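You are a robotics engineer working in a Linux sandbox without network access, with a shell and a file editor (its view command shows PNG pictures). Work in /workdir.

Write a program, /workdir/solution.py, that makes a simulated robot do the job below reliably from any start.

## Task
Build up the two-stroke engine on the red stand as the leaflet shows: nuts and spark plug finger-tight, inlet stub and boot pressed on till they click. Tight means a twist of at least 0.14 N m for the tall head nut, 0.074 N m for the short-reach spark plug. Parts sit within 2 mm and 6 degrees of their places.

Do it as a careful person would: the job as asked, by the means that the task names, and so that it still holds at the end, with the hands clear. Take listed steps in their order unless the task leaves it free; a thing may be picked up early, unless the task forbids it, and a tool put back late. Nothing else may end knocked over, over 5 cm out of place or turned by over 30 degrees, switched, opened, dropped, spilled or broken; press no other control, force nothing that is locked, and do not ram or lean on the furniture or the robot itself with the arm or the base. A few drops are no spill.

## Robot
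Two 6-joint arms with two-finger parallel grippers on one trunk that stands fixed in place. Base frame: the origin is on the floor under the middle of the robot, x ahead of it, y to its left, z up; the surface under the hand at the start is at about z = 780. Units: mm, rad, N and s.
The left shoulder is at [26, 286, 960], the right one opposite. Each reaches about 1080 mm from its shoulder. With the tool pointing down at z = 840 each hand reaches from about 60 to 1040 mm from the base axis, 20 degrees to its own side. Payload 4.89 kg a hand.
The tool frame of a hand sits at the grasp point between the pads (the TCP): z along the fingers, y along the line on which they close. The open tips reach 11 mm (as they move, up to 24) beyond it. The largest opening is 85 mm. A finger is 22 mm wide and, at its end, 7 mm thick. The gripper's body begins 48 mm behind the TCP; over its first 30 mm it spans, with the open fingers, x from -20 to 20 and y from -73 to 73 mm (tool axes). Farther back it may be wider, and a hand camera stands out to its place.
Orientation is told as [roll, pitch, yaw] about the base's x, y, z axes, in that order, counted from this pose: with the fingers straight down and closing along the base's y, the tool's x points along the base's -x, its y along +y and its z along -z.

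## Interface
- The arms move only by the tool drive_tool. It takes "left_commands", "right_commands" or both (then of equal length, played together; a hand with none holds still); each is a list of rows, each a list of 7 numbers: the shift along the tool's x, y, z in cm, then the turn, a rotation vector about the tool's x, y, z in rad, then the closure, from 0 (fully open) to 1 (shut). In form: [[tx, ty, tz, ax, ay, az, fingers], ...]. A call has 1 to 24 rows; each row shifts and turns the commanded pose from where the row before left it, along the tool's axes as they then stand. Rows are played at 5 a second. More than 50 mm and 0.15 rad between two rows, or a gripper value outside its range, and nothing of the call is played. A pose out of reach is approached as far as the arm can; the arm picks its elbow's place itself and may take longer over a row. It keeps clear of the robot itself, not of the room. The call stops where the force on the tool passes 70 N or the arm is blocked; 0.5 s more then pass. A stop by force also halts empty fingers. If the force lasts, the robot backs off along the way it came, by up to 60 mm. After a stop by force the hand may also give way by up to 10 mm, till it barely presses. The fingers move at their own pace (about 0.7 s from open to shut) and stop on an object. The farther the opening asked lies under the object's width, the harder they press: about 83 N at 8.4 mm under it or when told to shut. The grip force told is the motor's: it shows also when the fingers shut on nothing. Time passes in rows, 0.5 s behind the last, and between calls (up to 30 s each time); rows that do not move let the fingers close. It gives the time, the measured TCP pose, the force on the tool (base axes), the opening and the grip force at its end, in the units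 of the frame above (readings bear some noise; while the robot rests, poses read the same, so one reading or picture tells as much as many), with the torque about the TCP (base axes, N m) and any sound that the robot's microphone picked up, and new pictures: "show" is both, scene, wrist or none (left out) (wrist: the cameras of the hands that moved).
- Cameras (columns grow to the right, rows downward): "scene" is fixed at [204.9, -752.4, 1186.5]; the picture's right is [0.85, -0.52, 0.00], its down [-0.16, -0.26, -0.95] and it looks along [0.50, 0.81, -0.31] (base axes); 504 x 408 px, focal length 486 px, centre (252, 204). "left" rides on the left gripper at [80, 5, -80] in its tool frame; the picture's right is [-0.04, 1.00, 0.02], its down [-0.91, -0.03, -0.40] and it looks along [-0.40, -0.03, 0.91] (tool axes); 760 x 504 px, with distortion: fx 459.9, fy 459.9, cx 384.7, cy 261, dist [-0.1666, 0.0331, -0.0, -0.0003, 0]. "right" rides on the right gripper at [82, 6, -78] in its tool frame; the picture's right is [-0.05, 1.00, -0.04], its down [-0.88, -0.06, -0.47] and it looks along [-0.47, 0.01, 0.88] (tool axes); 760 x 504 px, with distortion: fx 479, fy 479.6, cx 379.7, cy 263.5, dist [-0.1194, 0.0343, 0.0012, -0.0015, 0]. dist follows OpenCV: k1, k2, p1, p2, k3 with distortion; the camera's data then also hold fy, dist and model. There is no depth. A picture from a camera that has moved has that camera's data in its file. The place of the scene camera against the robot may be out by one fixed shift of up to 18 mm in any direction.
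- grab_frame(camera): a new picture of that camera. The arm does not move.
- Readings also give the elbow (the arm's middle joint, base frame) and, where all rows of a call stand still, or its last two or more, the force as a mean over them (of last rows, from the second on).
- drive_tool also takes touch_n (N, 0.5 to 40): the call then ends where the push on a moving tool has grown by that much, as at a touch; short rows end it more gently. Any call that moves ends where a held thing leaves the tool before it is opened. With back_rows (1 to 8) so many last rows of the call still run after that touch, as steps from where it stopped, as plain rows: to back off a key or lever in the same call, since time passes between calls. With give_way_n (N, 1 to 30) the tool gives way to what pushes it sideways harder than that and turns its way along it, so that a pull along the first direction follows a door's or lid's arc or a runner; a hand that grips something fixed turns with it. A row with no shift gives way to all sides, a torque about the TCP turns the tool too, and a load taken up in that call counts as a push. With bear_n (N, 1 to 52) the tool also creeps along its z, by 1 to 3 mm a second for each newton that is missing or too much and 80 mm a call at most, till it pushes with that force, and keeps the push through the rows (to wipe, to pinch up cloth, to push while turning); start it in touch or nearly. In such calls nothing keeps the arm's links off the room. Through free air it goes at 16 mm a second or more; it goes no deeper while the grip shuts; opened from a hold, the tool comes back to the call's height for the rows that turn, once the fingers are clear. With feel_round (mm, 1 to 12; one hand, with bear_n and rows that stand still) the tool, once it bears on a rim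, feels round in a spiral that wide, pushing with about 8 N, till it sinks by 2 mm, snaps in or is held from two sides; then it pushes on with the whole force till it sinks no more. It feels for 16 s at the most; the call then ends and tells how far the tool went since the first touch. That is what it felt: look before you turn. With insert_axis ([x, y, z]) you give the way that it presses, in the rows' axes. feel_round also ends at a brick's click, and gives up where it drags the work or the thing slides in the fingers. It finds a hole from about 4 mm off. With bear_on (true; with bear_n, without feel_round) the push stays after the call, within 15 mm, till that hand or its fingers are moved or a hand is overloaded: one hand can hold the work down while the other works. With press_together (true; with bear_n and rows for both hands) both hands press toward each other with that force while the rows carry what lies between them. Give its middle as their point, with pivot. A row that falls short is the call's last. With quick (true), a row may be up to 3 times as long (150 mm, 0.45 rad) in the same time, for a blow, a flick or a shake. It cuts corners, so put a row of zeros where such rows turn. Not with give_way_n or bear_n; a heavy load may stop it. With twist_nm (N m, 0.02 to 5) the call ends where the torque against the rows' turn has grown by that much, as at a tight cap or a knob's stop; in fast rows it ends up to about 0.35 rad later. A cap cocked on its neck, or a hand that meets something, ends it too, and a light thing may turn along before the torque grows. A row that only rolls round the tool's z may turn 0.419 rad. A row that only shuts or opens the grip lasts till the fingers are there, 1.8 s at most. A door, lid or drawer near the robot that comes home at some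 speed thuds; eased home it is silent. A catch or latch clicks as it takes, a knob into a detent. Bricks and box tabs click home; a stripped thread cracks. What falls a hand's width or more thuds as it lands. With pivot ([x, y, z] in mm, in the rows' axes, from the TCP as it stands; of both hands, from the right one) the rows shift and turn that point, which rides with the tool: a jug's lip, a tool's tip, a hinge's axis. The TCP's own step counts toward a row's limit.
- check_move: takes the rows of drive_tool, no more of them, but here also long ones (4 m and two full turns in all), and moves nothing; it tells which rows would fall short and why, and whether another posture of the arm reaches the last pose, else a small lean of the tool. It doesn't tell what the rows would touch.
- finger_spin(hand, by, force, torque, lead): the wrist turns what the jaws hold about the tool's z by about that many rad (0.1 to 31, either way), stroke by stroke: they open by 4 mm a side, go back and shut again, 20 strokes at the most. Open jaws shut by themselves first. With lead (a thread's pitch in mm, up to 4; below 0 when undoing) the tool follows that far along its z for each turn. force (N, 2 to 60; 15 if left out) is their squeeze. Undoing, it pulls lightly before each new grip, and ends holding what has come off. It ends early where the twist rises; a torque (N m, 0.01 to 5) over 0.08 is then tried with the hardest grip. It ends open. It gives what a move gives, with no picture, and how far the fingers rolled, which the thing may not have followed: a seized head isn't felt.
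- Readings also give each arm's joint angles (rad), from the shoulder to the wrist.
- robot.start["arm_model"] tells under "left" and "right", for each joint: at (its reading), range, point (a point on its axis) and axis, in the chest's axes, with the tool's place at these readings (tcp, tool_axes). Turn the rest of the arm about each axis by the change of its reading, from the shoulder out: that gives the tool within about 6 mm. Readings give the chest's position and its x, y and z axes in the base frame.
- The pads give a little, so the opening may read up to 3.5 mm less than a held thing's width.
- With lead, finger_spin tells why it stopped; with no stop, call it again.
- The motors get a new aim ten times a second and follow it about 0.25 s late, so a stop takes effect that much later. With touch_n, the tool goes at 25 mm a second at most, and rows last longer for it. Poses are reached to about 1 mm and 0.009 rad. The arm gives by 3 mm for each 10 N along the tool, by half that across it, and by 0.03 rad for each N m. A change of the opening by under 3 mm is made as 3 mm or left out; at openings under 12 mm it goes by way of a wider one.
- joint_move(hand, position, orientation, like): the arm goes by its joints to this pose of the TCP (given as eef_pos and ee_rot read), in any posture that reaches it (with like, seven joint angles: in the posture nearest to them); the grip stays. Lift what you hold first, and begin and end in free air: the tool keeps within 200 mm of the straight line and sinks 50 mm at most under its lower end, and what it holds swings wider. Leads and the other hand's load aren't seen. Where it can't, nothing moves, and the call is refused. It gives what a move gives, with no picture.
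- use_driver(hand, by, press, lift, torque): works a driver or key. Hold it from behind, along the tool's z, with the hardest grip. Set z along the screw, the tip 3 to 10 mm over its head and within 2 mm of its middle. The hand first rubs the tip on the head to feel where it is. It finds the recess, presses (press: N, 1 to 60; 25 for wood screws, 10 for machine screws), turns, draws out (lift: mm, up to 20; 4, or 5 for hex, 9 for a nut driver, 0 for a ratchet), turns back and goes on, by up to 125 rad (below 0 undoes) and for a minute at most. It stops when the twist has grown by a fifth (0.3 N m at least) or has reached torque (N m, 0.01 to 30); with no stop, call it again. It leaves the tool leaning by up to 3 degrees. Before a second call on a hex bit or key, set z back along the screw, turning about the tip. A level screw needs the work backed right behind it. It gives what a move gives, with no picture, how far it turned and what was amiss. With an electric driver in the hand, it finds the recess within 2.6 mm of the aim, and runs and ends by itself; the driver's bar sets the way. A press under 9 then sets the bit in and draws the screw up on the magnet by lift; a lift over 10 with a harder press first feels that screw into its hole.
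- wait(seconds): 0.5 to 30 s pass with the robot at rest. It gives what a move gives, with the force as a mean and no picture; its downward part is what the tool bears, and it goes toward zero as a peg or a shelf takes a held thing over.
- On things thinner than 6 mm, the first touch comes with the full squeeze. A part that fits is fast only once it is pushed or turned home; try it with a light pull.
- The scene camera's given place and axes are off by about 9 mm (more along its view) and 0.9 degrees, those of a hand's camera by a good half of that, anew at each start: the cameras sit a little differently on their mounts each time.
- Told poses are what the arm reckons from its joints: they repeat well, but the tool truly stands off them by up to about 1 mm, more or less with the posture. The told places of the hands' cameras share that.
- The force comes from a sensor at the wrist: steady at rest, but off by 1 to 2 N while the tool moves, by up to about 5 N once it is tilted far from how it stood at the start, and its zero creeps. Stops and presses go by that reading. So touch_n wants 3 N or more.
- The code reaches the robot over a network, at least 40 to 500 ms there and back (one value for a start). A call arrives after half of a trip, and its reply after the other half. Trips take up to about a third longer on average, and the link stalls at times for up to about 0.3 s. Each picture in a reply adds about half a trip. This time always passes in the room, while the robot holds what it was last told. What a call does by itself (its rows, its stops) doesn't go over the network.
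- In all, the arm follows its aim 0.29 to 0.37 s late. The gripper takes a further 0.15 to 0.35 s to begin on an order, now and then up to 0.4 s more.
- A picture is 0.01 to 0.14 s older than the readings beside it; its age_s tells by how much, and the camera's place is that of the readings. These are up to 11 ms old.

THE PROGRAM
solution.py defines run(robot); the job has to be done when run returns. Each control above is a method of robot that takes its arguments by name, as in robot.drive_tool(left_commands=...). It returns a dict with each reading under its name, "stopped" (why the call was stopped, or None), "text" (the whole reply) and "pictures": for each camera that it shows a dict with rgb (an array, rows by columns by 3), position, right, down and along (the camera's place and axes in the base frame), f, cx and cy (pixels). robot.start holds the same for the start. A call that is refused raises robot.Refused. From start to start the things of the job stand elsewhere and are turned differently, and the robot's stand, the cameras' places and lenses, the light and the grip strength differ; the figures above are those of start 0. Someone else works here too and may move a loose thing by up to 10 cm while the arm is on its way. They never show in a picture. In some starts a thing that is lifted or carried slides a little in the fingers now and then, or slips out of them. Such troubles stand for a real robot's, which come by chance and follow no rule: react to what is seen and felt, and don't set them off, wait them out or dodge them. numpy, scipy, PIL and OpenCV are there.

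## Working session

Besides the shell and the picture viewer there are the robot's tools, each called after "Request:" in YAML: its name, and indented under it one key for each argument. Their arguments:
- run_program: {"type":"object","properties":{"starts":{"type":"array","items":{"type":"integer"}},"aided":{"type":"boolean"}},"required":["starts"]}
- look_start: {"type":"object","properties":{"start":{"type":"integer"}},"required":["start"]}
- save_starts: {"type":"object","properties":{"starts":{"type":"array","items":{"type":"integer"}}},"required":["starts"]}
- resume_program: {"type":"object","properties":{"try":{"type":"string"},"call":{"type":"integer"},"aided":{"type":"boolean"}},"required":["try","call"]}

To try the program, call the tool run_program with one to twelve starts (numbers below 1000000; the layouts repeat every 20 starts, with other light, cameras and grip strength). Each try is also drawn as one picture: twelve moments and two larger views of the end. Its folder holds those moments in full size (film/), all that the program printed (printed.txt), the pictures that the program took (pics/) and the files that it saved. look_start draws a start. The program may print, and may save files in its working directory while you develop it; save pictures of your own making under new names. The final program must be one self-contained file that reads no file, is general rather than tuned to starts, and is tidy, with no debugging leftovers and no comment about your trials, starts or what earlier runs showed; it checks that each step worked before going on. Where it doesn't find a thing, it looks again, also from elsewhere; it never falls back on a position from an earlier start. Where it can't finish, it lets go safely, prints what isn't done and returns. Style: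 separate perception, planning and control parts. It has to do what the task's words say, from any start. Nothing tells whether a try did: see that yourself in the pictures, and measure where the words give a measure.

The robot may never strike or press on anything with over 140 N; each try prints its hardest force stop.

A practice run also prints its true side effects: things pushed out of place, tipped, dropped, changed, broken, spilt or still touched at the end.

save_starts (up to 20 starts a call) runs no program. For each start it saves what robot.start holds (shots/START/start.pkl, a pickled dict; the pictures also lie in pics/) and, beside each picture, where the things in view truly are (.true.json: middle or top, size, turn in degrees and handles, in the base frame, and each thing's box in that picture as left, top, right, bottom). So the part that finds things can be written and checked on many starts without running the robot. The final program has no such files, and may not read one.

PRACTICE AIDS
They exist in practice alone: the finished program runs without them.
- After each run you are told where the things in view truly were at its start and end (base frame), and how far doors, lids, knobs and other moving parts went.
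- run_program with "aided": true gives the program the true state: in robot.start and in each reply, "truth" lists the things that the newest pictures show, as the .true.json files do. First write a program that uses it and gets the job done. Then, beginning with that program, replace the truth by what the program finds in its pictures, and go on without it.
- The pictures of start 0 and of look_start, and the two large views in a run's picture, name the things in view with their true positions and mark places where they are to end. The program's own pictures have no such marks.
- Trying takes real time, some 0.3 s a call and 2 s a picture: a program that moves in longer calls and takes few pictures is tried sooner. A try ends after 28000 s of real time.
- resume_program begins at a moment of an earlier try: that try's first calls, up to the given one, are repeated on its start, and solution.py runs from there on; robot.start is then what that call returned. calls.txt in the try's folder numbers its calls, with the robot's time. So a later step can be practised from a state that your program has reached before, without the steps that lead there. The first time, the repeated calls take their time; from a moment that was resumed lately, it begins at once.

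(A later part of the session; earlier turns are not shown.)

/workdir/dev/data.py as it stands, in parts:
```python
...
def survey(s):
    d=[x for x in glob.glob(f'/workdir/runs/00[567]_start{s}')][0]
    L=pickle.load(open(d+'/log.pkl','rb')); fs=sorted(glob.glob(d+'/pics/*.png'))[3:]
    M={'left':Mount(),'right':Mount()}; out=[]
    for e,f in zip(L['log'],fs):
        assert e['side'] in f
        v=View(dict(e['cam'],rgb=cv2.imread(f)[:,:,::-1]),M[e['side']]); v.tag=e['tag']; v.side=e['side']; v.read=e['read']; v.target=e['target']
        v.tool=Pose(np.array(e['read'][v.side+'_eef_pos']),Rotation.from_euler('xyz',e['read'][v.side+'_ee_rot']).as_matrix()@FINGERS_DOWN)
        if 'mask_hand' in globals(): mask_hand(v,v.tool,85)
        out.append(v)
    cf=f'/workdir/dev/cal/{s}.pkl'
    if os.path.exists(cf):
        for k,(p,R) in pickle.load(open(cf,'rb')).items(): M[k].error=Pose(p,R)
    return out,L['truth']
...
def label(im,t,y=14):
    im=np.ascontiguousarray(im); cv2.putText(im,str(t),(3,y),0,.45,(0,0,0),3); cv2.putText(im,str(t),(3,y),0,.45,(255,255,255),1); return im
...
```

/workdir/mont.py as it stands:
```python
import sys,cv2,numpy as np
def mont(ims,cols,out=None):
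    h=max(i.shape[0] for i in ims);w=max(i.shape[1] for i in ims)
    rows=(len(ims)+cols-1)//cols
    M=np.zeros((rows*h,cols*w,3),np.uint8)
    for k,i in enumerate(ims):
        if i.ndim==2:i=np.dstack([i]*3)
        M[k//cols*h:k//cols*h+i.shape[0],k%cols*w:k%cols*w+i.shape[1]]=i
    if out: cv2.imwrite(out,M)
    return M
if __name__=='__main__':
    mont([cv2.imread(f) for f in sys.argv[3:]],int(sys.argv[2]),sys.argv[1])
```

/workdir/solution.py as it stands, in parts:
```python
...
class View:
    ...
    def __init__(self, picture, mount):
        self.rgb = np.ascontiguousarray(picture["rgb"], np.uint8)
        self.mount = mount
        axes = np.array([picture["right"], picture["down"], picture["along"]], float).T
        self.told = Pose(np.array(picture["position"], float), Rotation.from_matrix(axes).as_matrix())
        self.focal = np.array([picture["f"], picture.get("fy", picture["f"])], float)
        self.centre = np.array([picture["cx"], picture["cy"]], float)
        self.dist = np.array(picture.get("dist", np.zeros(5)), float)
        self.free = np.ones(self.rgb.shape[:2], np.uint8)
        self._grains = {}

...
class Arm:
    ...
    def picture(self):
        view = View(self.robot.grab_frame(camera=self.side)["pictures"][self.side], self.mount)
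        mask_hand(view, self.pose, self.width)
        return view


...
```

Request:
run_program:
  starts: [341,342,347,348,349,350,351,353,355,358,360]

```text
start 341: the program ran to its end; ended at 1871 s after 941 calls; force stops 0; side effects: none; picture: runs/060_start341/film.png
truly, at the start (base frame, mm): reed valve block middle [552.0, -225.0, 811.0], turned -59.0 degrees; green base gasket middle [341.0, 286.0, 807.0], turned -82.0 degrees; finned cylinder barrel middle [517.0, 318.0, 830.0], turned -86.0 degrees; copper head gasket middle [325.0, 398.0, 806.0], turned -84.0 degrees; cylinder head middle [452.0, 417.0, 813.0], turned -82.0 degrees; hollow dowel middle [403.0, -214.0, 799.0], turned -170.0 degrees; hollow dowel middle [399.0, -118.0, 799.0], turned -106.0 degrees; head washer middle [365.0, -164.0, 802.0], turned -75.0 degrees; rubber inlet stub middle [353.0, -56.0, 807.0], turned 102.0 degrees; tall head nut middle [505.0, -254.0, 790.0], turned 133.0 degrees; tall head nut middle [436.0, -203.0, 799.0], turned 41.0 degrees; tall head nut middle [336.0, -272.0, 790.0], turned -50.0 degrees; tall head nut middle [500.0, -108.0, 799.0], turned -163.0 degrees; short-reach spark plug middle [440.0, -56.0, 802.0], turned 145.0 degrees; spark plug boot middle [432.0, -134.0, 802.0], turned -170.0 degrees; long paper towel middle [737.0, -261.0, 786.0], its own corners [[637.0, -193.0, 784.0], [633.0, -293.0, 784.0], [834.0, -286.0, 786.0], [755.0, -196.0, 787.0]], 100% lying open
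truly, at the end (base frame, mm): reed valve block middle [489.0, 61.0, 855.0], turned 96.0 degrees; finned cylinder barrel middle [476.0, 129.0, 897.0], turned -85.0 degrees; cylinder head middle [482.0, 131.0, 946.0], turned -85.0 degrees; rubber inlet stub middle [489.0, 61.0, 878.0], turned 139.0 degrees; tall head nut middle [506.0, 159.0, 963.0], turned -154.0 degrees; tall head nut middle [453.0, 154.0, 963.0], turned 172.0 degrees; tall head nut middle [511.0, 106.0, 963.0], turned -158.0 degrees; tall head nut middle [458.0, 101.0, 963.0], turned -164.0 degrees; short-reach spark plug middle [482.0, 131.0, 965.0], turned -29.0 degrees; spark plug boot middle [482.0, 131.0, 990.0], turned -133.0 degrees
reed block: on
inlet stub: on
dowel: on
dowel: on
base gasket: on
barrel: on
head gasket: on
  stopped in row 5 (left hand): the held thing left the tool; the commanded pose is now the measured one
head: on
washer: on
washer: on
washer: on
washer: on
  the nut is gone from its place
nut: on
nut: on
nut: on
nut: on
spark plug: on
boot: on

start 342: the program ran to its end; ended at 1948 s after 938 calls; force stops 0; side effects: none; picture: runs/060_start342/film.png
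truly, at the start (base frame, mm): reed valve block middle [484.0, -212.0, 817.0], turned -2.0 degrees; green base gasket middle [404.0, 149.0, 809.0], turned -88.0 degrees; finned cylinder barrel middle [543.0, 155.0, 837.0], turned -88.0 degrees; copper head gasket middle [399.0, 279.0, 809.0], turned -58.0 degrees; cylinder head middle [553.0, 284.0, 817.0], turned -125.0 degrees; hollow dowel middle [504.0, -394.0, 803.0], turned 127.0 degrees; head washer middle [395.0, -225.0, 806.0], turned 78.0 degrees; hollow dowel middle [583.0, -401.0, 803.0], turned -56.0 degrees; head washer middle [399.0, -272.0, 806.0], turned -63.0 degrees; head washer middle [403.0, -318.0, 806.0], turned -92.0 degrees; head washer middle [406.0, -365.0, 806.0], turned -86.0 degrees; rubber inlet stub middle [457.0, -403.0, 813.0], turned -166.0 degrees; tall head nut middle [538.0, -301.0, 803.0], turned 19.0 degrees; tall head nut middle [385.0, -318.0, 803.0], turned 58.0 degrees; tall head nut middle [549.0, -370.0, 803.0], turned -113.0 degrees; tall head nut middle [535.0, -207.0, 803.0], turned -90.0 degrees
truly, at the end (base frame, mm): reed valve block middle [475.0, -122.0, 866.0], turned 93.0 degrees; finned cylinder barrel middle [464.0, -43.0, 914.0], turned -88.0 degrees; cylinder head middle [471.0, -42.0, 970.0], turned 93.0 degrees; head washer middle [440.0, -14.0, 978.0], turned 86.0 degrees; head washer middle [442.0, -74.0, 978.0], turned -37.0 degrees; head washer middle [500.0, -12.0, 978.0], turned -41.0 degrees; rubber inlet stub middle [475.0, -122.0, 893.0], turned -75.0 degrees; tall head nut middle [440.0, -14.0, 989.0], turned 20.0 degrees; tall head nut middle [442.0, -74.0, 989.0], turned 57.0 degrees; tall head nut middle [500.0, -12.0, 989.0], turned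 126.0 degrees; tall head nut middle [502.0, -72.0, 989.0], turned 118.0 degrees; short-reach spark plug middle [471.0, -42.0, 991.0], turned 171.0 degrees; spark plug boot middle [471.0, -42.0, 1020.0], turned -155.0 degrees
reed block: on
inlet stub: on
dowel: on
dowel: on
base gasket: on
barrel: on
head gasket: on
head: on
washer: on
washer: on
washer: on
washer: on
  the nut has moved
nut: on
nut: on
  the nut has moved
nut: on
nut: on
spark plug: on
boot: on

start 347: the program ran to its end; ended at 4860 s after 1652 calls; force stops 0; side effects: work carb was pushed out of place; diaphragm was pushed out of place; picture: runs/060_start347/film.png
truly, at the start (base frame, mm): reed valve block middle [600.0, -295.0, 804.0], turned -78.0 degrees; green base gasket middle [580.0, 264.0, 806.0], turned -93.0 degrees; finned cylinder barrel middle [766.0, 281.0, 831.0], turned 125.0 degrees; copper head gasket middle [585.0, 384.0, 806.0], turned -81.0 degrees; cylinder head middle [713.0, 393.0, 814.0], turned 59.0 degrees; hollow dowel middle [634.0, -216.0, 800.0], turned -31.0 degrees; head washer middle [546.0, -74.0, 803.0], turned -101.0 degrees; hollow dowel middle [568.0, -120.0, 800.0], turned 0.0 degrees; head washer middle [541.0, -117.0, 803.0], turned -79.0 degrees; head washer middle [535.0, -159.0, 803.0], turned -112.0 degrees; head washer middle [529.0, -202.0, 803.0], turned -93.0 degrees; rubber inlet stub middle [668.0, -204.0, 809.0], turned -165.0 degrees; tall head nut middle [671.0, -152.0, 800.0], turned -66.0 degrees; tall head nut middle [585.0, -89.0, 800.0], turned -37.0 degrees; tall head nut middle [509.0, -197.0, 800.0], turned -34.0 degrees; tall head nut middle [730.0, -270.0, 800.0], turned 91.0 degrees
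truly, at the end (base frame, mm): reed valve block middle [666.0, 8.0, 858.0], turned 86.0 degrees; finned cylinder barrel middle [665.0, 81.0, 901.0], turned -94.0 degrees; cylinder head middle [671.0, 80.0, 953.0], turned -94.0 degrees; head washer middle [646.0, 109.0, 959.0], turned -92.0 degrees; head washer middle [697.0, 51.0, 959.0], turned -99.0 degrees; head washer middle [642.0, 54.0, 959.0], turned -126.0 degrees; head washer middle [700.0, 105.0, 959.0], turned -82.0 degrees; rubber inlet stub middle [666.0, 8.0, 882.0], turned -97.0 degrees; tall head nut middle [646.0, 109.0, 970.0], turned 120.0 degrees; tall head nut middle [642.0, 55.0, 970.0], turned 53.0 degrees; tall head nut middle [697.0, 51.0, 970.0], turned 101.0 degrees; tall head nut middle [700.0, 106.0, 970.0], turned 15.0 degrees; short-reach spark plug middle [671.0, 80.0, 972.0], turned 129.0 degrees; spark plug boot middle [671.0, 80.0, 998.0], turned -134.0 degrees
reed block: on
inlet stub: on
dowel: on
dowel: on
base gasket: on
barrel: on
head gasket: on
head: on
washer: on
washer: on
washer: on
washer: on
  the nut has moved
nut: on
nut: on
nut: on
nut: on
  the spark plug is not on its thread
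  the spark plug has moved
  the spark plug is gone from its place
  the spark plug is gone from its place
  the spark plug is gone from its place
  the spark plug is gone from its place
  the hand does not get to its place
  the fingers don't get down to the spark plug
  the fingers cannot get at the spark plug
  the spark plug slipped out
spark plug: on
boot: on

start 348: the program ran to its end; ended at 1985 s after 941 calls; force stops 0; side effects: none; picture: runs/060_start348/film.png
truly, at the start (base frame, mm): reed valve block middle [618.0, -159.0, 803.0], turned -12.0 degrees; green base gasket middle [448.0, 185.0, 797.0], turned -79.0 degrees; finned cylinder barrel middle [639.0, 250.0, 824.0], turned 106.0 degrees; copper head gasket middle [424.0, 314.0, 797.0], turned -88.0 degrees; cylinder head middle [552.0, 342.0, 805.0], turned 170.0 degrees; hollow dowel middle [534.0, -162.0, 789.0], turned 68.0 degrees; head washer middle [495.0, -204.0, 792.0], turned -69.0 degrees; hollow dowel middle [571.0, -209.0, 789.0], turned -52.0 degrees; head washer middle [506.0, -250.0, 792.0], turned 112.0 degrees; head washer middle [517.0, -295.0, 792.0], turned 97.0 degrees; head washer middle [529.0, -342.0, 792.0], turned -52.0 degrees; rubber inlet stub middle [759.0, -328.0, 799.0], turned -152.0 degrees; tall head nut middle [565.0, -376.0, 789.0], turned 31.0 degrees; tall head nut middle [692.0, -348.0, 789.0], turned 7.0 degrees; tall head nut middle [601.0, -268.0, 789.0], turned -169.0 degrees; tall head nut middle [748.0, -252.0, 789.0], turned -57.0 degrees
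truly, at the end (base frame, mm): reed valve block middle [617.0, -69.0, 852.0], turned 101.0 degrees; finned cylinder barrel middle [596.0, 7.0, 900.0], turned -79.0 degrees; cylinder head middle [603.0, 8.0, 955.0], turned 101.0 degrees; rubber inlet stub middle [617.0, -69.0, 879.0], turned -77.0 degrees; tall head nut middle [637.0, -15.0, 974.0], turned -115.0 degrees; tall head nut middle [567.0, 33.0, 974.0], turned -107.0 degrees; tall head nut middle [626.0, 44.0, 974.0], turned 22.0 degrees; tall head nut middle [579.0, -26.0, 974.0], turned 8.0 degrees; short-reach spark plug middle [603.0, 8.0, 976.0], turned -142.0 degrees; spark plug boot middle [603.0, 8.0, 1005.0], turned -149.0 degrees
reed block: on
inlet stub: on
dowel: on
dowel: on
base gasket: on
barrel: on
head gasket: on
head: on
washer: on
washer: on
washer: on
washer: on
  the nut is gone from its place
nut: on
  the nut has moved
nut: on
  the nut has moved
nut: on
  the nut has moved
nut: on
spark plug: on
boot: on

start 349: the program ran to its end; ended at 2204 s after 1051 calls; force stops 0; side effects: none; picture: runs/060_start349/film.png
truly, at the start (base frame, mm): reed valve block middle [343.0, -225.0, 807.0], turned 154.0 degrees; green base gasket middle [350.0, 295.0, 803.0], turned -87.0 degrees; finned cylinder barrel middle [550.0, 289.0, 826.0], turned 22.0 degrees; copper head gasket middle [342.0, 425.0, 803.0], turned 113.0 degrees; cylinder head middle [485.0, 434.0, 810.0], turned -87.0 degrees; hollow dowel middle [538.0, -67.0, 794.0], turned -12.0 degrees; hollow dowel middle [442.0, -107.0, 794.0], turned 149.0 degrees; rubber inlet stub middle [491.0, -140.0, 803.0], turned 94.0 degrees; tall head nut middle [421.0, -175.0, 794.0], turned 70.0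 degrees; tall head nut middle [563.0, -154.0, 794.0], turned 145.0 degrees; tall head nut middle [493.0, -194.0, 794.0], turned 176.0 degrees; tall head nut middle [507.0, -258.0, 785.0], turned 100.0 degrees; short-reach spark plug middle [556.0, -245.0, 797.0], turned -23.0 degrees; spark plug boot middle [452.0, -214.0, 797.0], turned -14.0 degrees; engine fittings board middle [453.0, -132.0, 796.0], turned -90.0 degrees; paper offcut middle [750.0, 192.0, 803.0], its own corners [[710.0, 238.0, 795.0], [747.0, 144.0, 779.0], [770.0, 158.0, 799.0], [773.0, 233.0, 837.0]], 100% lying open
truly, at the end (base frame, mm): reed valve block middle [479.0, 44.0, 852.0], turned -87.0 degrees; finned cylinder barrel middle [468.0, 116.0, 895.0], turned -86.0 degrees; cylinder head middle [474.0, 117.0, 946.0], turned 94.0 degrees; rubber inlet stub middle [479.0, 44.0, 876.0], turned 166.0 degrees; tall head nut middle [445.0, 141.0, 964.0], turned -75.0 degrees; tall head nut middle [503.0, 90.0, 964.0], turned -107.0 degrees; tall head nut middle [500.0, 145.0, 964.0], turned -95.0 degrees; tall head nut middle [449.0, 87.0, 964.0], turned -69.0 degrees; short-reach spark plug middle [474.0, 117.0, 966.0], turned -155.0 degrees; spark plug boot middle [474.0, 117.0, 991.0], turned -144.0 degrees
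reed block: on
inlet stub: on
dowel: on
  the dowel slipped out
dowel: on
base gasket: on
barrel: on
head gasket: on
head: on
washer: on
washer: on
washer: on
washer: on
  the nut is gone from its place
nut: on
nut: on
nut: on
  the nut has moved
nut: on
  the spark plug has moved
spark plug: on
  the boot has moved
boot: on

start 350: the program ran to its end; ended at 1943 s after 884 calls; force stops 0; side effects: none; picture: runs/060_start350/film.png
truly, at the start (base frame, mm): reed valve block middle [638.0, -95.0, 797.0], turned 75.0 degrees; green base gasket middle [565.0, 307.0, 801.0], turned -101.0 degrees; finned cylinder barrel middle [740.0, 236.0, 828.0], turned 22.0 degrees; copper head gasket middle [591.0, 422.0, 801.0], turned -105.0 degrees; cylinder head middle [714.0, 397.0, 809.0], turned -101.0 degrees; hollow dowel middle [606.0, -180.0, 794.0], turned -77.0 degrees; head washer middle [465.0, -112.0, 797.0], turned -100.0 degrees; hollow dowel middle [466.0, -302.0, 794.0], turned -93.0 degrees; head washer middle [459.0, -158.0, 797.0], turned -95.0 degrees; rubber inlet stub middle [534.0, -237.0, 804.0], turned 154.0 degrees; tall head nut middle [518.0, -91.0, 794.0], turned 116.0 degrees; tall head nut middle [616.0, -214.0, 794.0], turned 0.0 degrees; tall head nut middle [544.0, -179.0, 794.0], turned 45.0 degrees; tall head nut middle [586.0, -216.0, 794.0], turned 13.0 degrees; short-reach spark plug middle [585.0, -331.0, 798.0], turned 86.0 degrees; spark plug boot middle [668.0, -275.0, 798.0], turned 38.0 degrees
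truly, at the end (base frame, mm): reed valve block middle [651.0, -25.0, 857.0], turned 72.0 degrees; finned cylinder barrel middle [667.0, 52.0, 904.0], turned -107.0 degrees; cylinder head middle [674.0, 51.0, 959.0], turned 73.0 degrees; head washer middle [637.0, 30.0, 966.0], turned -123.0 degrees; head washer middle [693.0, 13.0, 966.0], turned -117.0 degrees; rubber inlet stub middle [651.0, -25.0, 883.0], turned -161.0 degrees; tall head nut middle [654.0, 87.0, 978.0], turned 171.0 degrees; tall head nut middle [637.0, 31.0, 978.0], turned 169.0 degrees; tall head nut middle [693.0, 13.0, 978.0], turned 155.0 degrees; tall head nut middle [710.0, 70.0, 978.0], turned 149.0 degrees; short-reach spark plug middle [674.0, 51.0, 980.0], turned -116.0 degrees; spark plug boot middle [674.0, 51.0, 1008.0], turned -159.0 degrees
reed block: on
inlet stub: on
dowel: on
dowel: on
base gasket: on
barrel: on
head gasket: on
head: on
washer: on
washer: on
washer: on
washer: on
nut: on
nut: on
nut: on
  the nut has moved
nut: on
spark plug: on
boot: on

start 351: the program ran to its end; ended at 2085 s after 1097 calls; force stops 0; side effects: none; picture: runs/060_start351/film.png
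truly, at the start (base frame, mm): reed valve block middle [694.0, -173.0, 803.0], turned 8.0 degrees; green base gasket middle [498.0, 129.0, 808.0], turned -81.0 degrees; finned cylinder barrel middle [639.0, 152.0, 831.0], turned -81.0 degrees; copper head gasket middle [477.0, 258.0, 808.0], turned 113.0 degrees; cylinder head middle [614.0, 269.0, 815.0], turned -37.0 degrees; hollow dowel middle [792.0, -423.0, 791.0], turned -108.0 degrees; head washer middle [529.0, -258.0, 802.0], turned 107.0 degrees; hollow dowel middle [652.0, -293.0, 799.0], turned 19.0 degrees; head washer middle [534.0, -300.0, 802.0], turned -82.0 degrees; head washer middle [540.0, -342.0, 802.0], turned -104.0 degrees; head washer middle [546.0, -384.0, 802.0], turned 91.0 degrees; rubber inlet stub middle [755.0, -330.0, 808.0], turned -128.0 degrees; tall head nut middle [661.0, -268.0, 799.0], turned -116.0 degrees; tall head nut middle [537.0, -368.0, 799.0], turned -88.0 degrees; tall head nut middle [605.0, -434.0, 799.0], turned -35.0 degrees; tall head nut middle [582.0, -400.0, 799.0], turned 168.0 degrees
truly, at the end (base frame, mm): reed valve block middle [652.0, -115.0, 856.0], turned -69.0 degrees; finned cylinder barrel middle [619.0, -51.0, 899.0], turned -68.0 degrees; cylinder head middle [625.0, -48.0, 949.0], turned -68.0 degrees; head washer middle [610.0, -84.0, 955.0], turned -143.0 degrees; rubber inlet stub middle [652.0, -115.0, 880.0], turned -172.0 degrees; tall head nut middle [640.0, -14.0, 966.0], turned -110.0 degrees; tall head nut middle [610.0, -84.0, 966.0], turned -175.0 degrees; tall head nut middle [660.0, -63.0, 966.0], turned -121.0 degrees; tall head nut middle [590.0, -34.0, 966.0], turned 179.0 degrees; short-reach spark plug middle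 [625.0, -48.0, 968.0], turned 134.0 degrees; spark plug boot middle [625.0, -48.0, 993.0], turned -176.0 degrees
  the reed block slipped out
reed block: on
inlet stub: on
dowel: on
dowel: on
  the base gasket slipped out
  the base gasket slipped out
  the base gasket slipped out
  the base gasket slipped out
  the fingers get no light hold
base gasket: on
  the barrel has moved
barrel: on
  the head gasket has moved
head gasket: on
head: on
washer: on
washer: on
washer: on
washer: on
nut: on
nut: on
nut: on
nut: on
spark plug: on
boot: on

start 353: the program ran to its end; ended at 1916 s after 955 calls; force stops 0; side effects: none; picture: runs/060_start353/film.png
truly, at the start (base frame, mm): reed valve block middle [505.0, -99.0, 801.0], turned 89.0 degrees; green base gasket middle [318.0, 272.0, 798.0], turned -80.0 degrees; finned cylinder barrel middle [432.0, 239.0, 819.0], turned 103.0 degrees; copper head gasket middle [299.0, 382.0, 797.0], turned -99.0 degrees; cylinder head middle [409.0, 395.0, 804.0], turned 78.0 degrees; hollow dowel middle [357.0, -145.0, 788.0], turned 24.0 degrees; head washer middle [340.0, -85.0, 790.0], turned -77.0 degrees; hollow dowel middle [431.0, -186.0, 788.0], turned -153.0 degrees; head washer middle [340.0, -125.0, 790.0], turned 72.0 degrees; head washer middle [338.0, -166.0, 790.0], turned -103.0 degrees; head washer middle [338.0, -207.0, 790.0], turned -75.0 degrees; rubber inlet stub middle [504.0, -165.0, 796.0], turned 0.0 degrees; tall head nut middle [588.0, -264.0, 779.0], turned 170.0 degrees; tall head nut middle [498.0, -44.0, 779.0], turned 99.0 degrees; tall head nut middle [414.0, -203.0, 787.0], turned 80.0 degrees; tall head nut middle [493.0, -288.0, 779.0], turned 172.0 degrees
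truly, at the end (base frame, mm): reed valve block middle [458.0, 19.0, 842.0], turned 93.0 degrees; finned cylinder barrel middle [448.0, 87.0, 884.0], turned -87.0 degrees; cylinder head middle [454.0, 87.0, 932.0], turned -87.0 degrees; rubber inlet stub middle [458.0, 19.0, 865.0], turned 71.0 degrees; tall head nut middle [429.0, 60.0, 948.0], turned -113.0 degrees; tall head nut middle [478.0, 115.0, 948.0], turned 22.0 degrees; tall head nut middle [426.0, 112.0, 948.0], turned -40.0 degrees; tall head nut middle [481.0, 63.0, 948.0], turned -35.0 degrees; short-reach spark plug middle [454.0, 87.0, 950.0], turned 10.0 degrees; spark plug boot middle [454.0, 87.0, 975.0], turned 91.0 degrees
reed block: on
inlet stub: on
dowel: on
dowel: on
base gasket: on
barrel: on
head gasket: on
head: on
washer: on
washer: on
washer: on
washer: on
nut: on
nut: on
nut: on
nut: on
spark plug: on
boot: on

start 355: the program ran to its end; ended at 1973 s after 898 calls; force stops 0; side effects: none; picture: runs/060_start355/film.png
truly, at the start (base frame, mm): reed valve block middle [613.0, -94.0, 815.0], turned 64.0 degrees; green base gasket middle [509.0, 263.0, 809.0], turned -86.0 degrees; finned cylinder barrel middle [702.0, 235.0, 834.0], turned 78.0 degrees; copper head gasket middle [499.0, 391.0, 809.0], turned -69.0 degrees; cylinder head middle [629.0, 393.0, 816.0], turned 129.0 degrees; hollow dowel middle [617.0, -213.0, 802.0], turned 124.0 degrees; head washer middle [506.0, -126.0, 805.0], turned -104.0 degrees; hollow dowel middle [660.0, -250.0, 802.0], turned -65.0 degrees; head washer middle [512.0, -168.0, 805.0], turned -68.0 degrees; head washer middle [518.0, -212.0, 805.0], turned -94.0 degrees; head washer middle [523.0, -254.0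, 805.0], turned -76.0 degrees; rubber inlet stub middle [648.0, -189.0, 811.0], turned -147.0 degrees; tall head nut middle [585.0, -210.0, 802.0], turned 48.0 degrees; tall head nut middle [508.0, -298.0, 802.0], turned 103.0 degrees; tall head nut middle [566.0, -300.0, 802.0], turned 57.0 degrees; tall head nut middle [690.0, -240.0, 802.0], turned 89.0 degrees
truly, at the end (base frame, mm): reed valve block middle [663.0, 14.0, 860.0], turned 95.0 degrees; finned cylinder barrel middle [650.0, 85.0, 904.0], turned -85.0 degrees; cylinder head middle [657.0, 86.0, 956.0], turned 95.0 degrees; rubber inlet stub middle [663.0, 14.0, 885.0], turned -173.0 degrees; tall head nut middle [626.0, 111.0, 973.0], turned 72.0 degrees; tall head nut middle [686.0, 61.0, 973.0], turned 76.0 degrees; tall head nut middle [632.0, 56.0, 973.0], turned 80.0 degrees; tall head nut middle [681.0, 116.0, 973.0], turned 78.0 degrees; spark plug boot middle [657.0, 86.0, 1001.0], turned 121.0 degrees
reed block: on
  the inlet stub is gone from its place
inlet stub: on
  the fingers don't get round the dowel
dowel: on
dowel: on
base gasket: on
barrel: on
head gasket: on
head: on
washer: on
washer: on
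washer: on
washer: on
  the nut has moved
nut: on
nut: on
nut: on
  the nut has moved
nut: on
spark plug: on
boot: on

start 358: the program ran to its end; ended at 1694 s after 869 calls; force stops 0; side effects: none; picture: runs/060_start358/film.png
truly, at the start (base frame, mm): reed valve block middle [686.0, -269.0, 802.0], turned -4.0 degrees; green base gasket middle [525.0, 261.0, 797.0], turned -82.0 degrees; finned cylinder barrel middle [717.0, 255.0, 821.0], turned 135.0 degrees; copper head gasket middle [504.0, 375.0, 797.0], turned 100.0 degrees; cylinder head middle [633.0, 394.0, 805.0], turned -82.0 degrees; hollow dowel middle [739.0, -261.0, 788.0], turned -165.0 degrees; head washer middle [547.0, -127.0, 791.0], turned -82.0 degrees; hollow dowel middle [621.0, -112.0, 788.0], turned -169.0 degrees; head washer middle [557.0, -171.0, 791.0], turned 85.0 degrees; head washer middle [568.0, -214.0, 791.0], turned 98.0 degrees; head washer middle [578.0, -257.0, 791.0], turned -89.0 degrees; rubber inlet stub middle [663.0, -173.0, 798.0], turned -107.0 degrees; tall head nut middle [603.0, -143.0, 788.0], turned -153.0 degrees; tall head nut middle [521.0, -117.0, 788.0], turned -20.0 degrees; tall head nut middle [622.0, -277.0, 788.0], turned -144.0 degrees; tall head nut middle [574.0, -288.0, 788.0], turned 67.0 degrees
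truly, at the end (base frame, mm): reed valve block middle [652.0, 16.0, 848.0], turned 95.0 degrees; finned cylinder barrel middle [639.0, 89.0, 893.0], turned -85.0 degrees; cylinder head middle [645.0, 91.0, 946.0], turned 95.0 degrees; rubber inlet stub middle [652.0, 16.0, 873.0], turned -44.0 degrees; tall head nut middle [670.0, 121.0, 963.0], turned 110.0 degrees; tall head nut middle [614.0, 116.0, 963.0], turned 20.0 degrees; tall head nut middle [620.0, 59.0, 963.0], turned 120.0 degrees; tall head nut middle [676.0, 65.0, 963.0], turned 62.0 degrees; short-reach spark plug middle [645.0, 91.0, 965.0], turned -132.0 degrees; spark plug boot middle [645.0, 91.0, 992.0], turned -145.0 degrees
  stopped in row 6 (right hand): the held thing left the tool; the commanded pose is now the measured one
reed block: on
inlet stub: on
dowel: on
dowel: on
base gasket: on
barrel: on
head gasket: on
head: on
washer: on
washer: on
washer: on
washer: on
nut: on
nut: on
nut: on
nut: on
spark plug: on
boot: on

start 360: the program ran to its end; ended at 1704 s after 873 calls; force stops 0; side effects: none; picture: runs/060_start360/film.png
truly, at the start (base frame, mm): reed valve block middle [718.0, -296.0, 807.0], turned 49.0 degrees; green base gasket middle [505.0, 196.0, 805.0], turned -84.0 degrees; finned cylinder barrel middle [694.0, 203.0, 827.0], turned 115.0 degrees; copper head gasket middle [492.0, 323.0, 805.0], turned -73.0 degrees; cylinder head middle [610.0, 332.0, 812.0], turned -160.0 degrees; hollow dowel middle [523.0, -208.0, 795.0], turned -127.0 degrees; head washer middle [541.0, -138.0, 798.0], turned 108.0 degrees; hollow dowel middle [731.0, -113.0, 795.0], turned -176.0 degrees; head washer middle [544.0, -180.0, 798.0], turned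 67.0 degrees; head washer middle [547.0, -222.0, 798.0], turned 98.0 degrees; head washer middle [550.0, -262.0, 798.0], turned 91.0 degrees; rubber inlet stub middle [614.0, -338.0, 795.0], turned 27.0 degrees; tall head nut middle [664.0, -314.0, 795.0], turned -87.0 degrees; tall head nut middle [603.0, -120.0, 795.0], turned -84.0 degrees; tall head nut middle [744.0, -240.0, 795.0], turned 145.0 degrees; tall head nut middle [675.0, -180.0, 795.0], turned 0.0 degrees
truly, at the end (base frame, mm): reed valve block middle [647.0, -35.0, 851.0], turned 98.0 degrees; finned cylinder barrel middle [631.0, 33.0, 893.0], turned -82.0 degrees; cylinder head middle [637.0, 33.0, 942.0], turned 98.0 degrees; head washer middle [607.0, 56.0, 949.0], turned 126.0 degrees; head washer middle [660.0, 64.0, 949.0], turned 58.0 degrees; head washer middle [667.0, 11.0, 949.0], turned 128.0 degrees; head washer middle [614.0, 3.0, 949.0], turned 126.0 degrees; rubber inlet stub middle [647.0, -35.0, 874.0], turned 124.0 degrees; tall head nut middle [607.0, 56.0, 959.0], turned 102.0 degrees; tall head nut middle [614.0, 4.0, 959.0], turned 115.0 degrees; tall head nut middle [667.0, 11.0, 959.0], turned 41.0 degrees; tall head nut middle [659.0, 64.0, 959.0], turned 64.0 degrees; short-reach spark plug middle [637.0, 33.0, 961.0], turned 59.0 degrees; spark plug boot middle [637.0, 33.0, 986.0], turned -146.0 degrees
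reed block: on
inlet stub: on
  the dowel slipped out
dowel: on
dowel: on
base gasket: on
barrel: on
head gasket: on
head: on
washer: on
washer: on
washer: on
washer: on
  the nut has moved
nut: on
nut: on
nut: on
nut: on
spark plug: on
boot: on
```

```bash
cd /workdir; cp solution.py /tmp/solution_060.py; cp solution.py dev/solution_060.py; ls runs/060_start347/pics/*.png | wc -l; ls runs/060_start347/pics | head -8; cd dev; cat > t72.py <<'EOF'
from data import *
d='/workdir/runs/'+sys.argv[1]
fs=[f for f in glob.glob(d+'/pics/*.png') if 'scene' not in f and '/000_' not in f]; fs.sort(key=lambda f:int(os.path.basename(f).split('_')[0]))
calls=[l.split() for l in open(d+'/calls.txt') if 'grab_frame' in l]
for i,f in enumerate(fs):
    if int(sys.argv[2])<=i<int(sys.argv[3]):
        j=json.load(open(f[:-4]+'.json')); p=np.array(j['position']); a=np.array(j['along']); g=p+a*(790-p[2])/a[2]
        print('%d c%s t%.0f %s%s>%s'%(i,calls[i][0],float(calls[i][1]),f[-9:-8],str(p.round().astype(int).tolist()).replace(' ',''),str(g[:2].round(-1).astype(int).tolist()).replace(' ','')),end=' | ')
EOF
python3 t72.py 060_start347 105 175
```

```text
470
000_left.json
000_left.png
000_right.json
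000_right.png
000_scene.json
000_scene.png
004_right.json
004_right.png
105 c685 t1362 r[547,59,1154]>[810,50] | 106 c687 t1366 r[625,-41,1154]>[680,220] | 107 c689 t1377 r[662,-259,927]>[730,-270] | 108 c698 t1387 r[659,-258,927]>[730,-270] | 109 c708 t1404 r[696,-355,946]>[690,-360] | 110 c717 t1415 r[697,-354,947]>[690,-360] | 111 c720 t1422 r[584,55,974]>[7120,3040] | 112 c778 t1542 r[604,109,1154]>[870,100] | 113 c780 t1546 r[682,12,1154]>[740,270] | 114 c783 t1555 r[584,-329,947]>[580,-330] | 115 c789 t1564 r[582,-329,949]>[580,-330] | 116 c792 t1571 r[561,26,988]>[7790,3480] | 117 c799 t1597 r[560,26,988]>[11080,5010] | 118 c821 t1647 r[576,83,1177]>[850,70] | 119 c823 t1652 r[653,-16,1175]>[710,260] | 120 c825 t1656 r[711,5,1105]>[650,120] | 121 c827 t1661 r[549,-18,1036]>[700,100] | 122 c829 t1665 r[609,137,1105]>[700,50] | 123 c831 t1668 r[526,85,1082]>[710,80] | 124 c833 t1703 r[652,-250,1098]>[630,-130] | 125 c835 t1708 r[474,-236,1061]>[680,-150] | 126 c837 t1712 r[590,-98,1099]>[650,-200] | 127 c839 t1715 r[496,-124,1077]>[670,-180] | 128 c841 t1741 r[684,-61,1082]>[620,80] | 129 c844 t1748 r[614,45,1081]>[720,-70] | 130 c846 t1753 r[584,-52,1070]>[750,60] | 131 c848 t1769 r[697,-59,1094]>[640,90] | 132 c851 t1776 r[618,58,1095]>[730,-60] | 133 c853 t1780 r[585,-50,1082]>[760,70] | 134 c855 t1797 r[710,6,1099]>[650,120] | 135 c857 t1801 r[538,-28,1061]>[710,110] | 136 c859 t1806 r[610,137,1099]>[700,50] | 137 c861 t1808 r[528,84,1077]>[720,80] | 138 c863 t1840 r[576,-289,1000]>[570,-210] | 139 c865 t1844 r[458,-273,973]>[600,-220] | 140 c867 t1848 r[541,-182,998]>[580,-260] | 141 c869 t1851 r[476,-199,984]>[590,-240] | 142 c871 t1870 r[703,-289,999]>[700,-210] | 143 c873 t1874 r[585,-265,972]>[730,-230] | 144 c875 t1879 r[676,-180,999]>[710,-260] | 145 c877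 t1882 r[609,-192,984]>[720,-250] | 146 c879 t1904 r[713,-158,999]>[690,-80] | 147 c881 t1908 r[593,-154,972]>[730,-90] | 148 c883 t1912 r[666,-56,999]>[710,-120] | 149 c885 t1915 r[604,-78,984]>[730,-110] | 150 c888 t1940 r[683,-50,1093]>[620,90] | 151 c891 t1947 r[592,80,1093]>[700,-30] | 152 c893 t1951 r[558,-43,1079]>[730,80] | 153 c895 t1970 r[588,-157,999]>[560,-80] | 154 c897 t1975 r[468,-164,973]>[590,-90] | 155 c899 t1979 r[532,-59,999]>[580,-120] | 156 c901 t1982 r[471,-87,983]>[600,-110] | 157 c903 t2004 r[488,-402,1100]>[480,-280] | 158 c905 t2008 r[315,-356,1061]>[530,-310] | 159 c907 t2012 r[647,-277,1064]>[530,-310] | 160 c909 t2016 r[452,-240,1099]>[500,-350] | 161 c911 t2036 r[682,51,1102]>[680,40] | 162 c914 t2046 r[706,-42,1100]>[640,100] | 163 c917 t2053 r[626,76,1100]>[740,-40] | 164 c919 t2057 r[594,-32,1088]>[770,90] | 165 c921 t2081 r[707,-43,1090]>[640,100] | 166 c924 t2089 r[626,76,1091]>[730,-40] | 167 c926 t2093 r[595,-34,1079]>[770,80] | 168 c928 t2110 r[652,-249,1099]>[630,-130] | 169 c930 t2115 r[475,-236,1060]>[680,-150] | 170 c932 t2119 r[589,-97,1099]>[650,-200] | 171 c934 t2122 r[495,-126,1077]>[670,-180] | 172 c936 t2149 r[710,6,1100]>[660,120] | 173 c938 t2153 r[538,-27,1062]>[710,110] | 174 c940 t2158 r[610,136,1099]>[700,50] | 
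```

Request:
save_starts:
  starts: [347]

```text
shots/347: start.pkl, pics/000_scene.true.json, pics/000_right.true.json, pics/000_left.true.json
```

View /workdir/runs/060_start347/film.png

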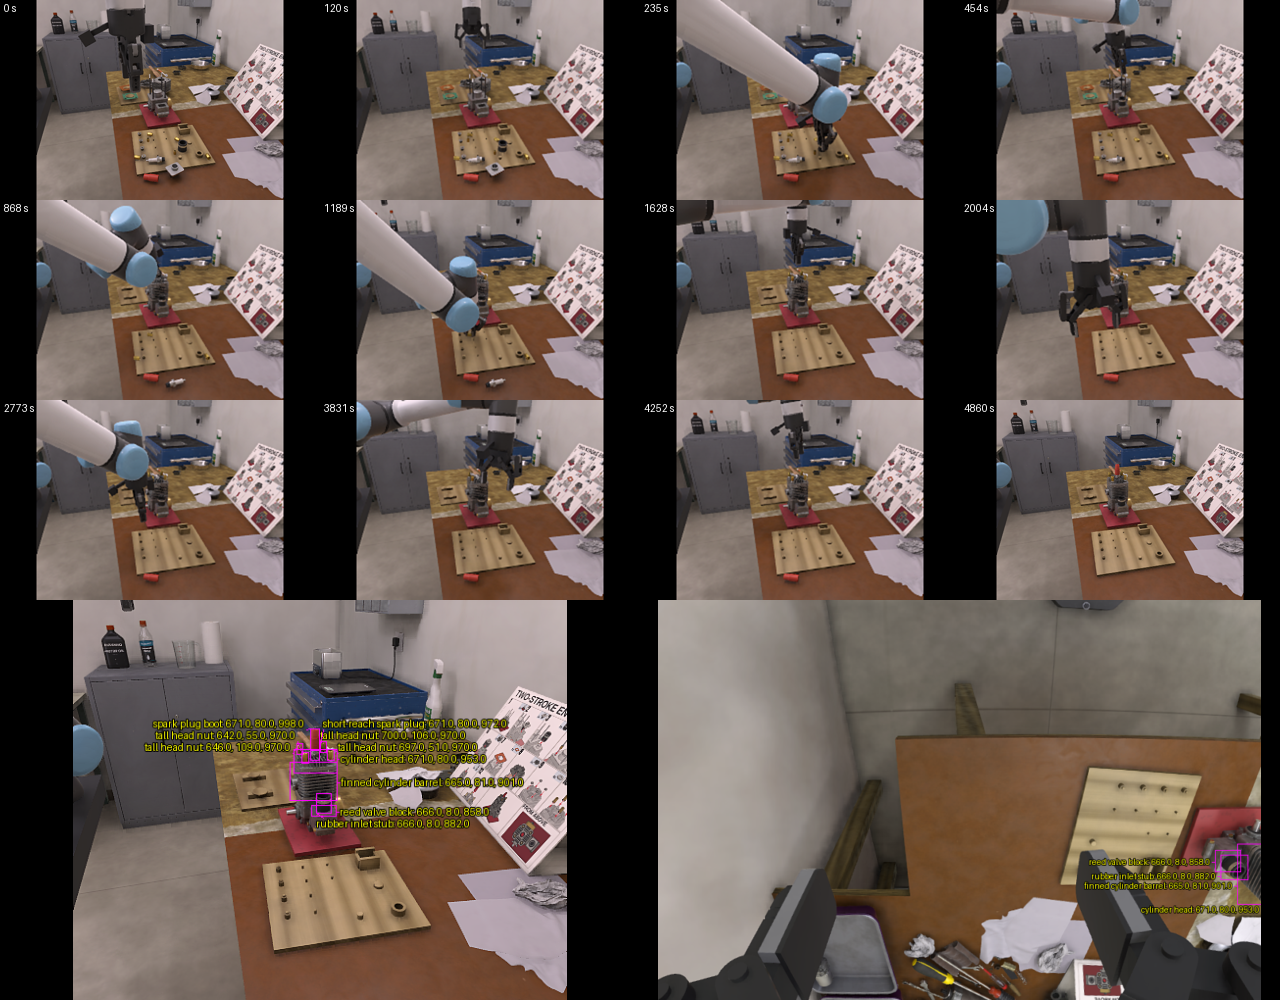

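```bash
cd /workdir/dev; cat > t73.py <<'EOF'
from data import *
d='/workdir/runs/'+sys.argv[1]
fs=[f for f in glob.glob(d+'/pics/*.png') if 'scene' not in f and '/000_' not in f]; fs.sort(key=lambda f:int(os.path.basename(f).split('_')[0]))
ims=[label(cv2.resize(cv2.imread(fs[int(i)]),(506,336),interpolation=cv2.INTER_AREA),i) for i in sys.argv[2:]]
while len(ims)%3: ims.append(ims[0]*0)
cv2.imwrite('/workdir/v/a.png',np.vstack([np.hstack(ims[i:i+3]) for i in range(0,len(ims),3)]))
EOF
python3 t73.py 060_start347 115 116 117 118 119 121; sed -n 789,821p ../runs/060_start347/calls.txt | awk '{printf "%s:%s%s ",$1,$2,substr($4,1,1)}'; echo; python3 - <<'EOF'
from data import *
d='/workdir/runs/060_start347'
fs=[f for f in glob.glob(d+'/pics/*.png') if 'scene' not in f and '/000_' not in f]; fs.sort(key=lambda f:int(os.path.basename(f).split('_')[0]))
calls=[l.split() for l in open(d+'/calls.txt') if 'grab_frame' in l]
for i,f in enumerate(fs):
    j=json.load(open(f[:-4]+'.json')); p=np.array(j['position']); a=np.array(j['along']); g=p+a*(790-p[2])/a[2]
    if i>174 and (p[0]>790 or p[2]<960 or i>438): print('%d c%s %s%s>%s'%(i,calls[i][0],f[-9:-8],str(p.round().astype(int).tolist()).replace(' ',''),str(g[:2].round(-1).astype(int).tolist()).replace(' ','')),end=' | ')
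EOF
```

```text
789:1563.8g 790:1569.8d 791:1570.8d 792:1571.0g 793:1572.9d 794:1574.6d 795:1576.5d 796:1593.5d 797:1594.7d 798:1596.8d 799:1596.9g 800:1598.8d 801:1599.8d 802:1600.8d 803:1601.8d 804:1603.6d 805:1605.4d 806:1618.7d 807:1619.9d 808:1621.3d 809:1622.5d 810:1628.2d 811:1629.7d 812:1630.7d 813:1633.0d 814:1634.0d 815:1635.0d 816:1636.5d 817:1637.9d 818:1639.3d 819:1645.1d 820:1647.1d 821:1647.3g 
200 c993 r[795,-326,1108]>[1020,-300] | 203 c999 r[801,-308,1082]>[1010,-280] | 206 c1005 r[881,-296,921]>[980,-310] | 207 c1007 r[894,-314,966]>[1020,-300] | 208 c1009 r[887,-406,926]>[1030,-260] | 209 c1011 r[846,-320,1055]>[1040,-300] | 211 c1015 r[846,-214,1117]>[1020,-330] | 213 c1019 r[879,-474,1159]>[1200,-30] | 215 c1023 r[795,-621,1160]>[1190,-240] | 217 c1027 r[945,-335,881]>[1250,-320] | 218 c1029 r[971,-426,942]>[1130,-270] | 219 c1031 r[956,-246,943]>[1140,-380] | 220 c1033 r[917,-479,1009]>[1150,-260] | 222 c1037 r[859,-474,1144]>[1170,-40] | 259 c1114 r[800,-319,1147]>[1060,-300] | 262 c1120 r[815,-307,1112]>[1050,-280] | 265 c1126 r[884,-296,911]>[1010,-300] | 266 c1128 r[898,-311,989]>[1040,-300] | 267 c1130 r[903,-401,929]>[1040,-250] | 268 c1132 r[860,-316,1057]>[1050,-290] | 269 c1134 r[804,-322,1098]>[1050,-300] | 271 c1138 r[892,-464,1166]>[1210,-10] | 273 c1142 r[849,-476,1151]>[1160,-30] | 310 c1218 r[808,-321,1109]>[1040,-300] | 316 c1230 r[810,-98,1099]>[770,20] | 326 c1252 r[882,-313,906]>[1010,-300] | 327 c1254 r[899,-312,987]>[1040,-300] | 328 c1256 r[904,-402,928]>[1050,-260] | 329 c1258 r[860,-316,1056]>[1050,-300] | 330 c1260 r[805,-322,1098]>[1050,-300] | 332 c1264 r[860,-473,1158]>[1180,-30] | 334 c1268 r[798,-620,1161]>[1190,-240] | 336 c1272 r[970,-447,950]>[1140,-280] | 337 c1274 r[942,-478,985]>[1150,-280] | 338 c1276 r[857,-561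,1087]>[1170,-250] | 388 c1401 _[568,-120,947]>[730,-260] | 427 c1483 _[801,321,1207]>[820,180] | 439 c1510 _[586,-225,1120]>[670,-140] | 440 c1512 _[500,-64,1086]>[670,-200] | 441 c1514 _[656,-96,1122]>[610,-200] | 442 c1516 _[601,-32,1101]>[630,-210] | 443 c1518 _[598,-2,1121]>[690,120] | 444 c1521 _[639,101,1121]>[600,-40] | 445 c1523 _[552,81,1110]>[740,-10] | 446 c1525 _[607,-12,1114]>[690,110] | 447 c1528 _[648,92,1115]>[610,-50] | 448 c1530 _[563,70,1104]>[750,-20] | 449 c1532 _[586,32,1120]>[660,90] | 450 c1545 _[631,10,1091]>[680,100] | 451 c1547 _[516,131,1059]>[690,50] | 452 c1549 _[662,140,1092]>[640,40] | 453 c1551 _[598,183,1072]>[670,30] | 454 c1553 _[633,22,1151]>[720,160] | 455 c1556 _[667,128,1151]>[630,-30] | 456 c1558 _[583,103,1141]>[790,10] | 457 c1560 _[616,43,1140]>[620,70] | 458 c1566 _[616,44,1140]>[620,70] | 459 c1568 _[702,113,1133]>[530,-80] | 460 c1613 _[628,158,1180]>[740,-70] | 461 c1615 _[587,52,1180]>[830,120] | 462 c1619 r[517,-322,950]>[540,-280] | 463 c1627 r[518,-323,951]>[540,-280] | 464 c1630 r[553,26,1028]>[12650,5650] | 465 c1649 r[575,82,1195]>[870,70] | 466 c1651 r[652,-15,1194]>[720,270] | 
```

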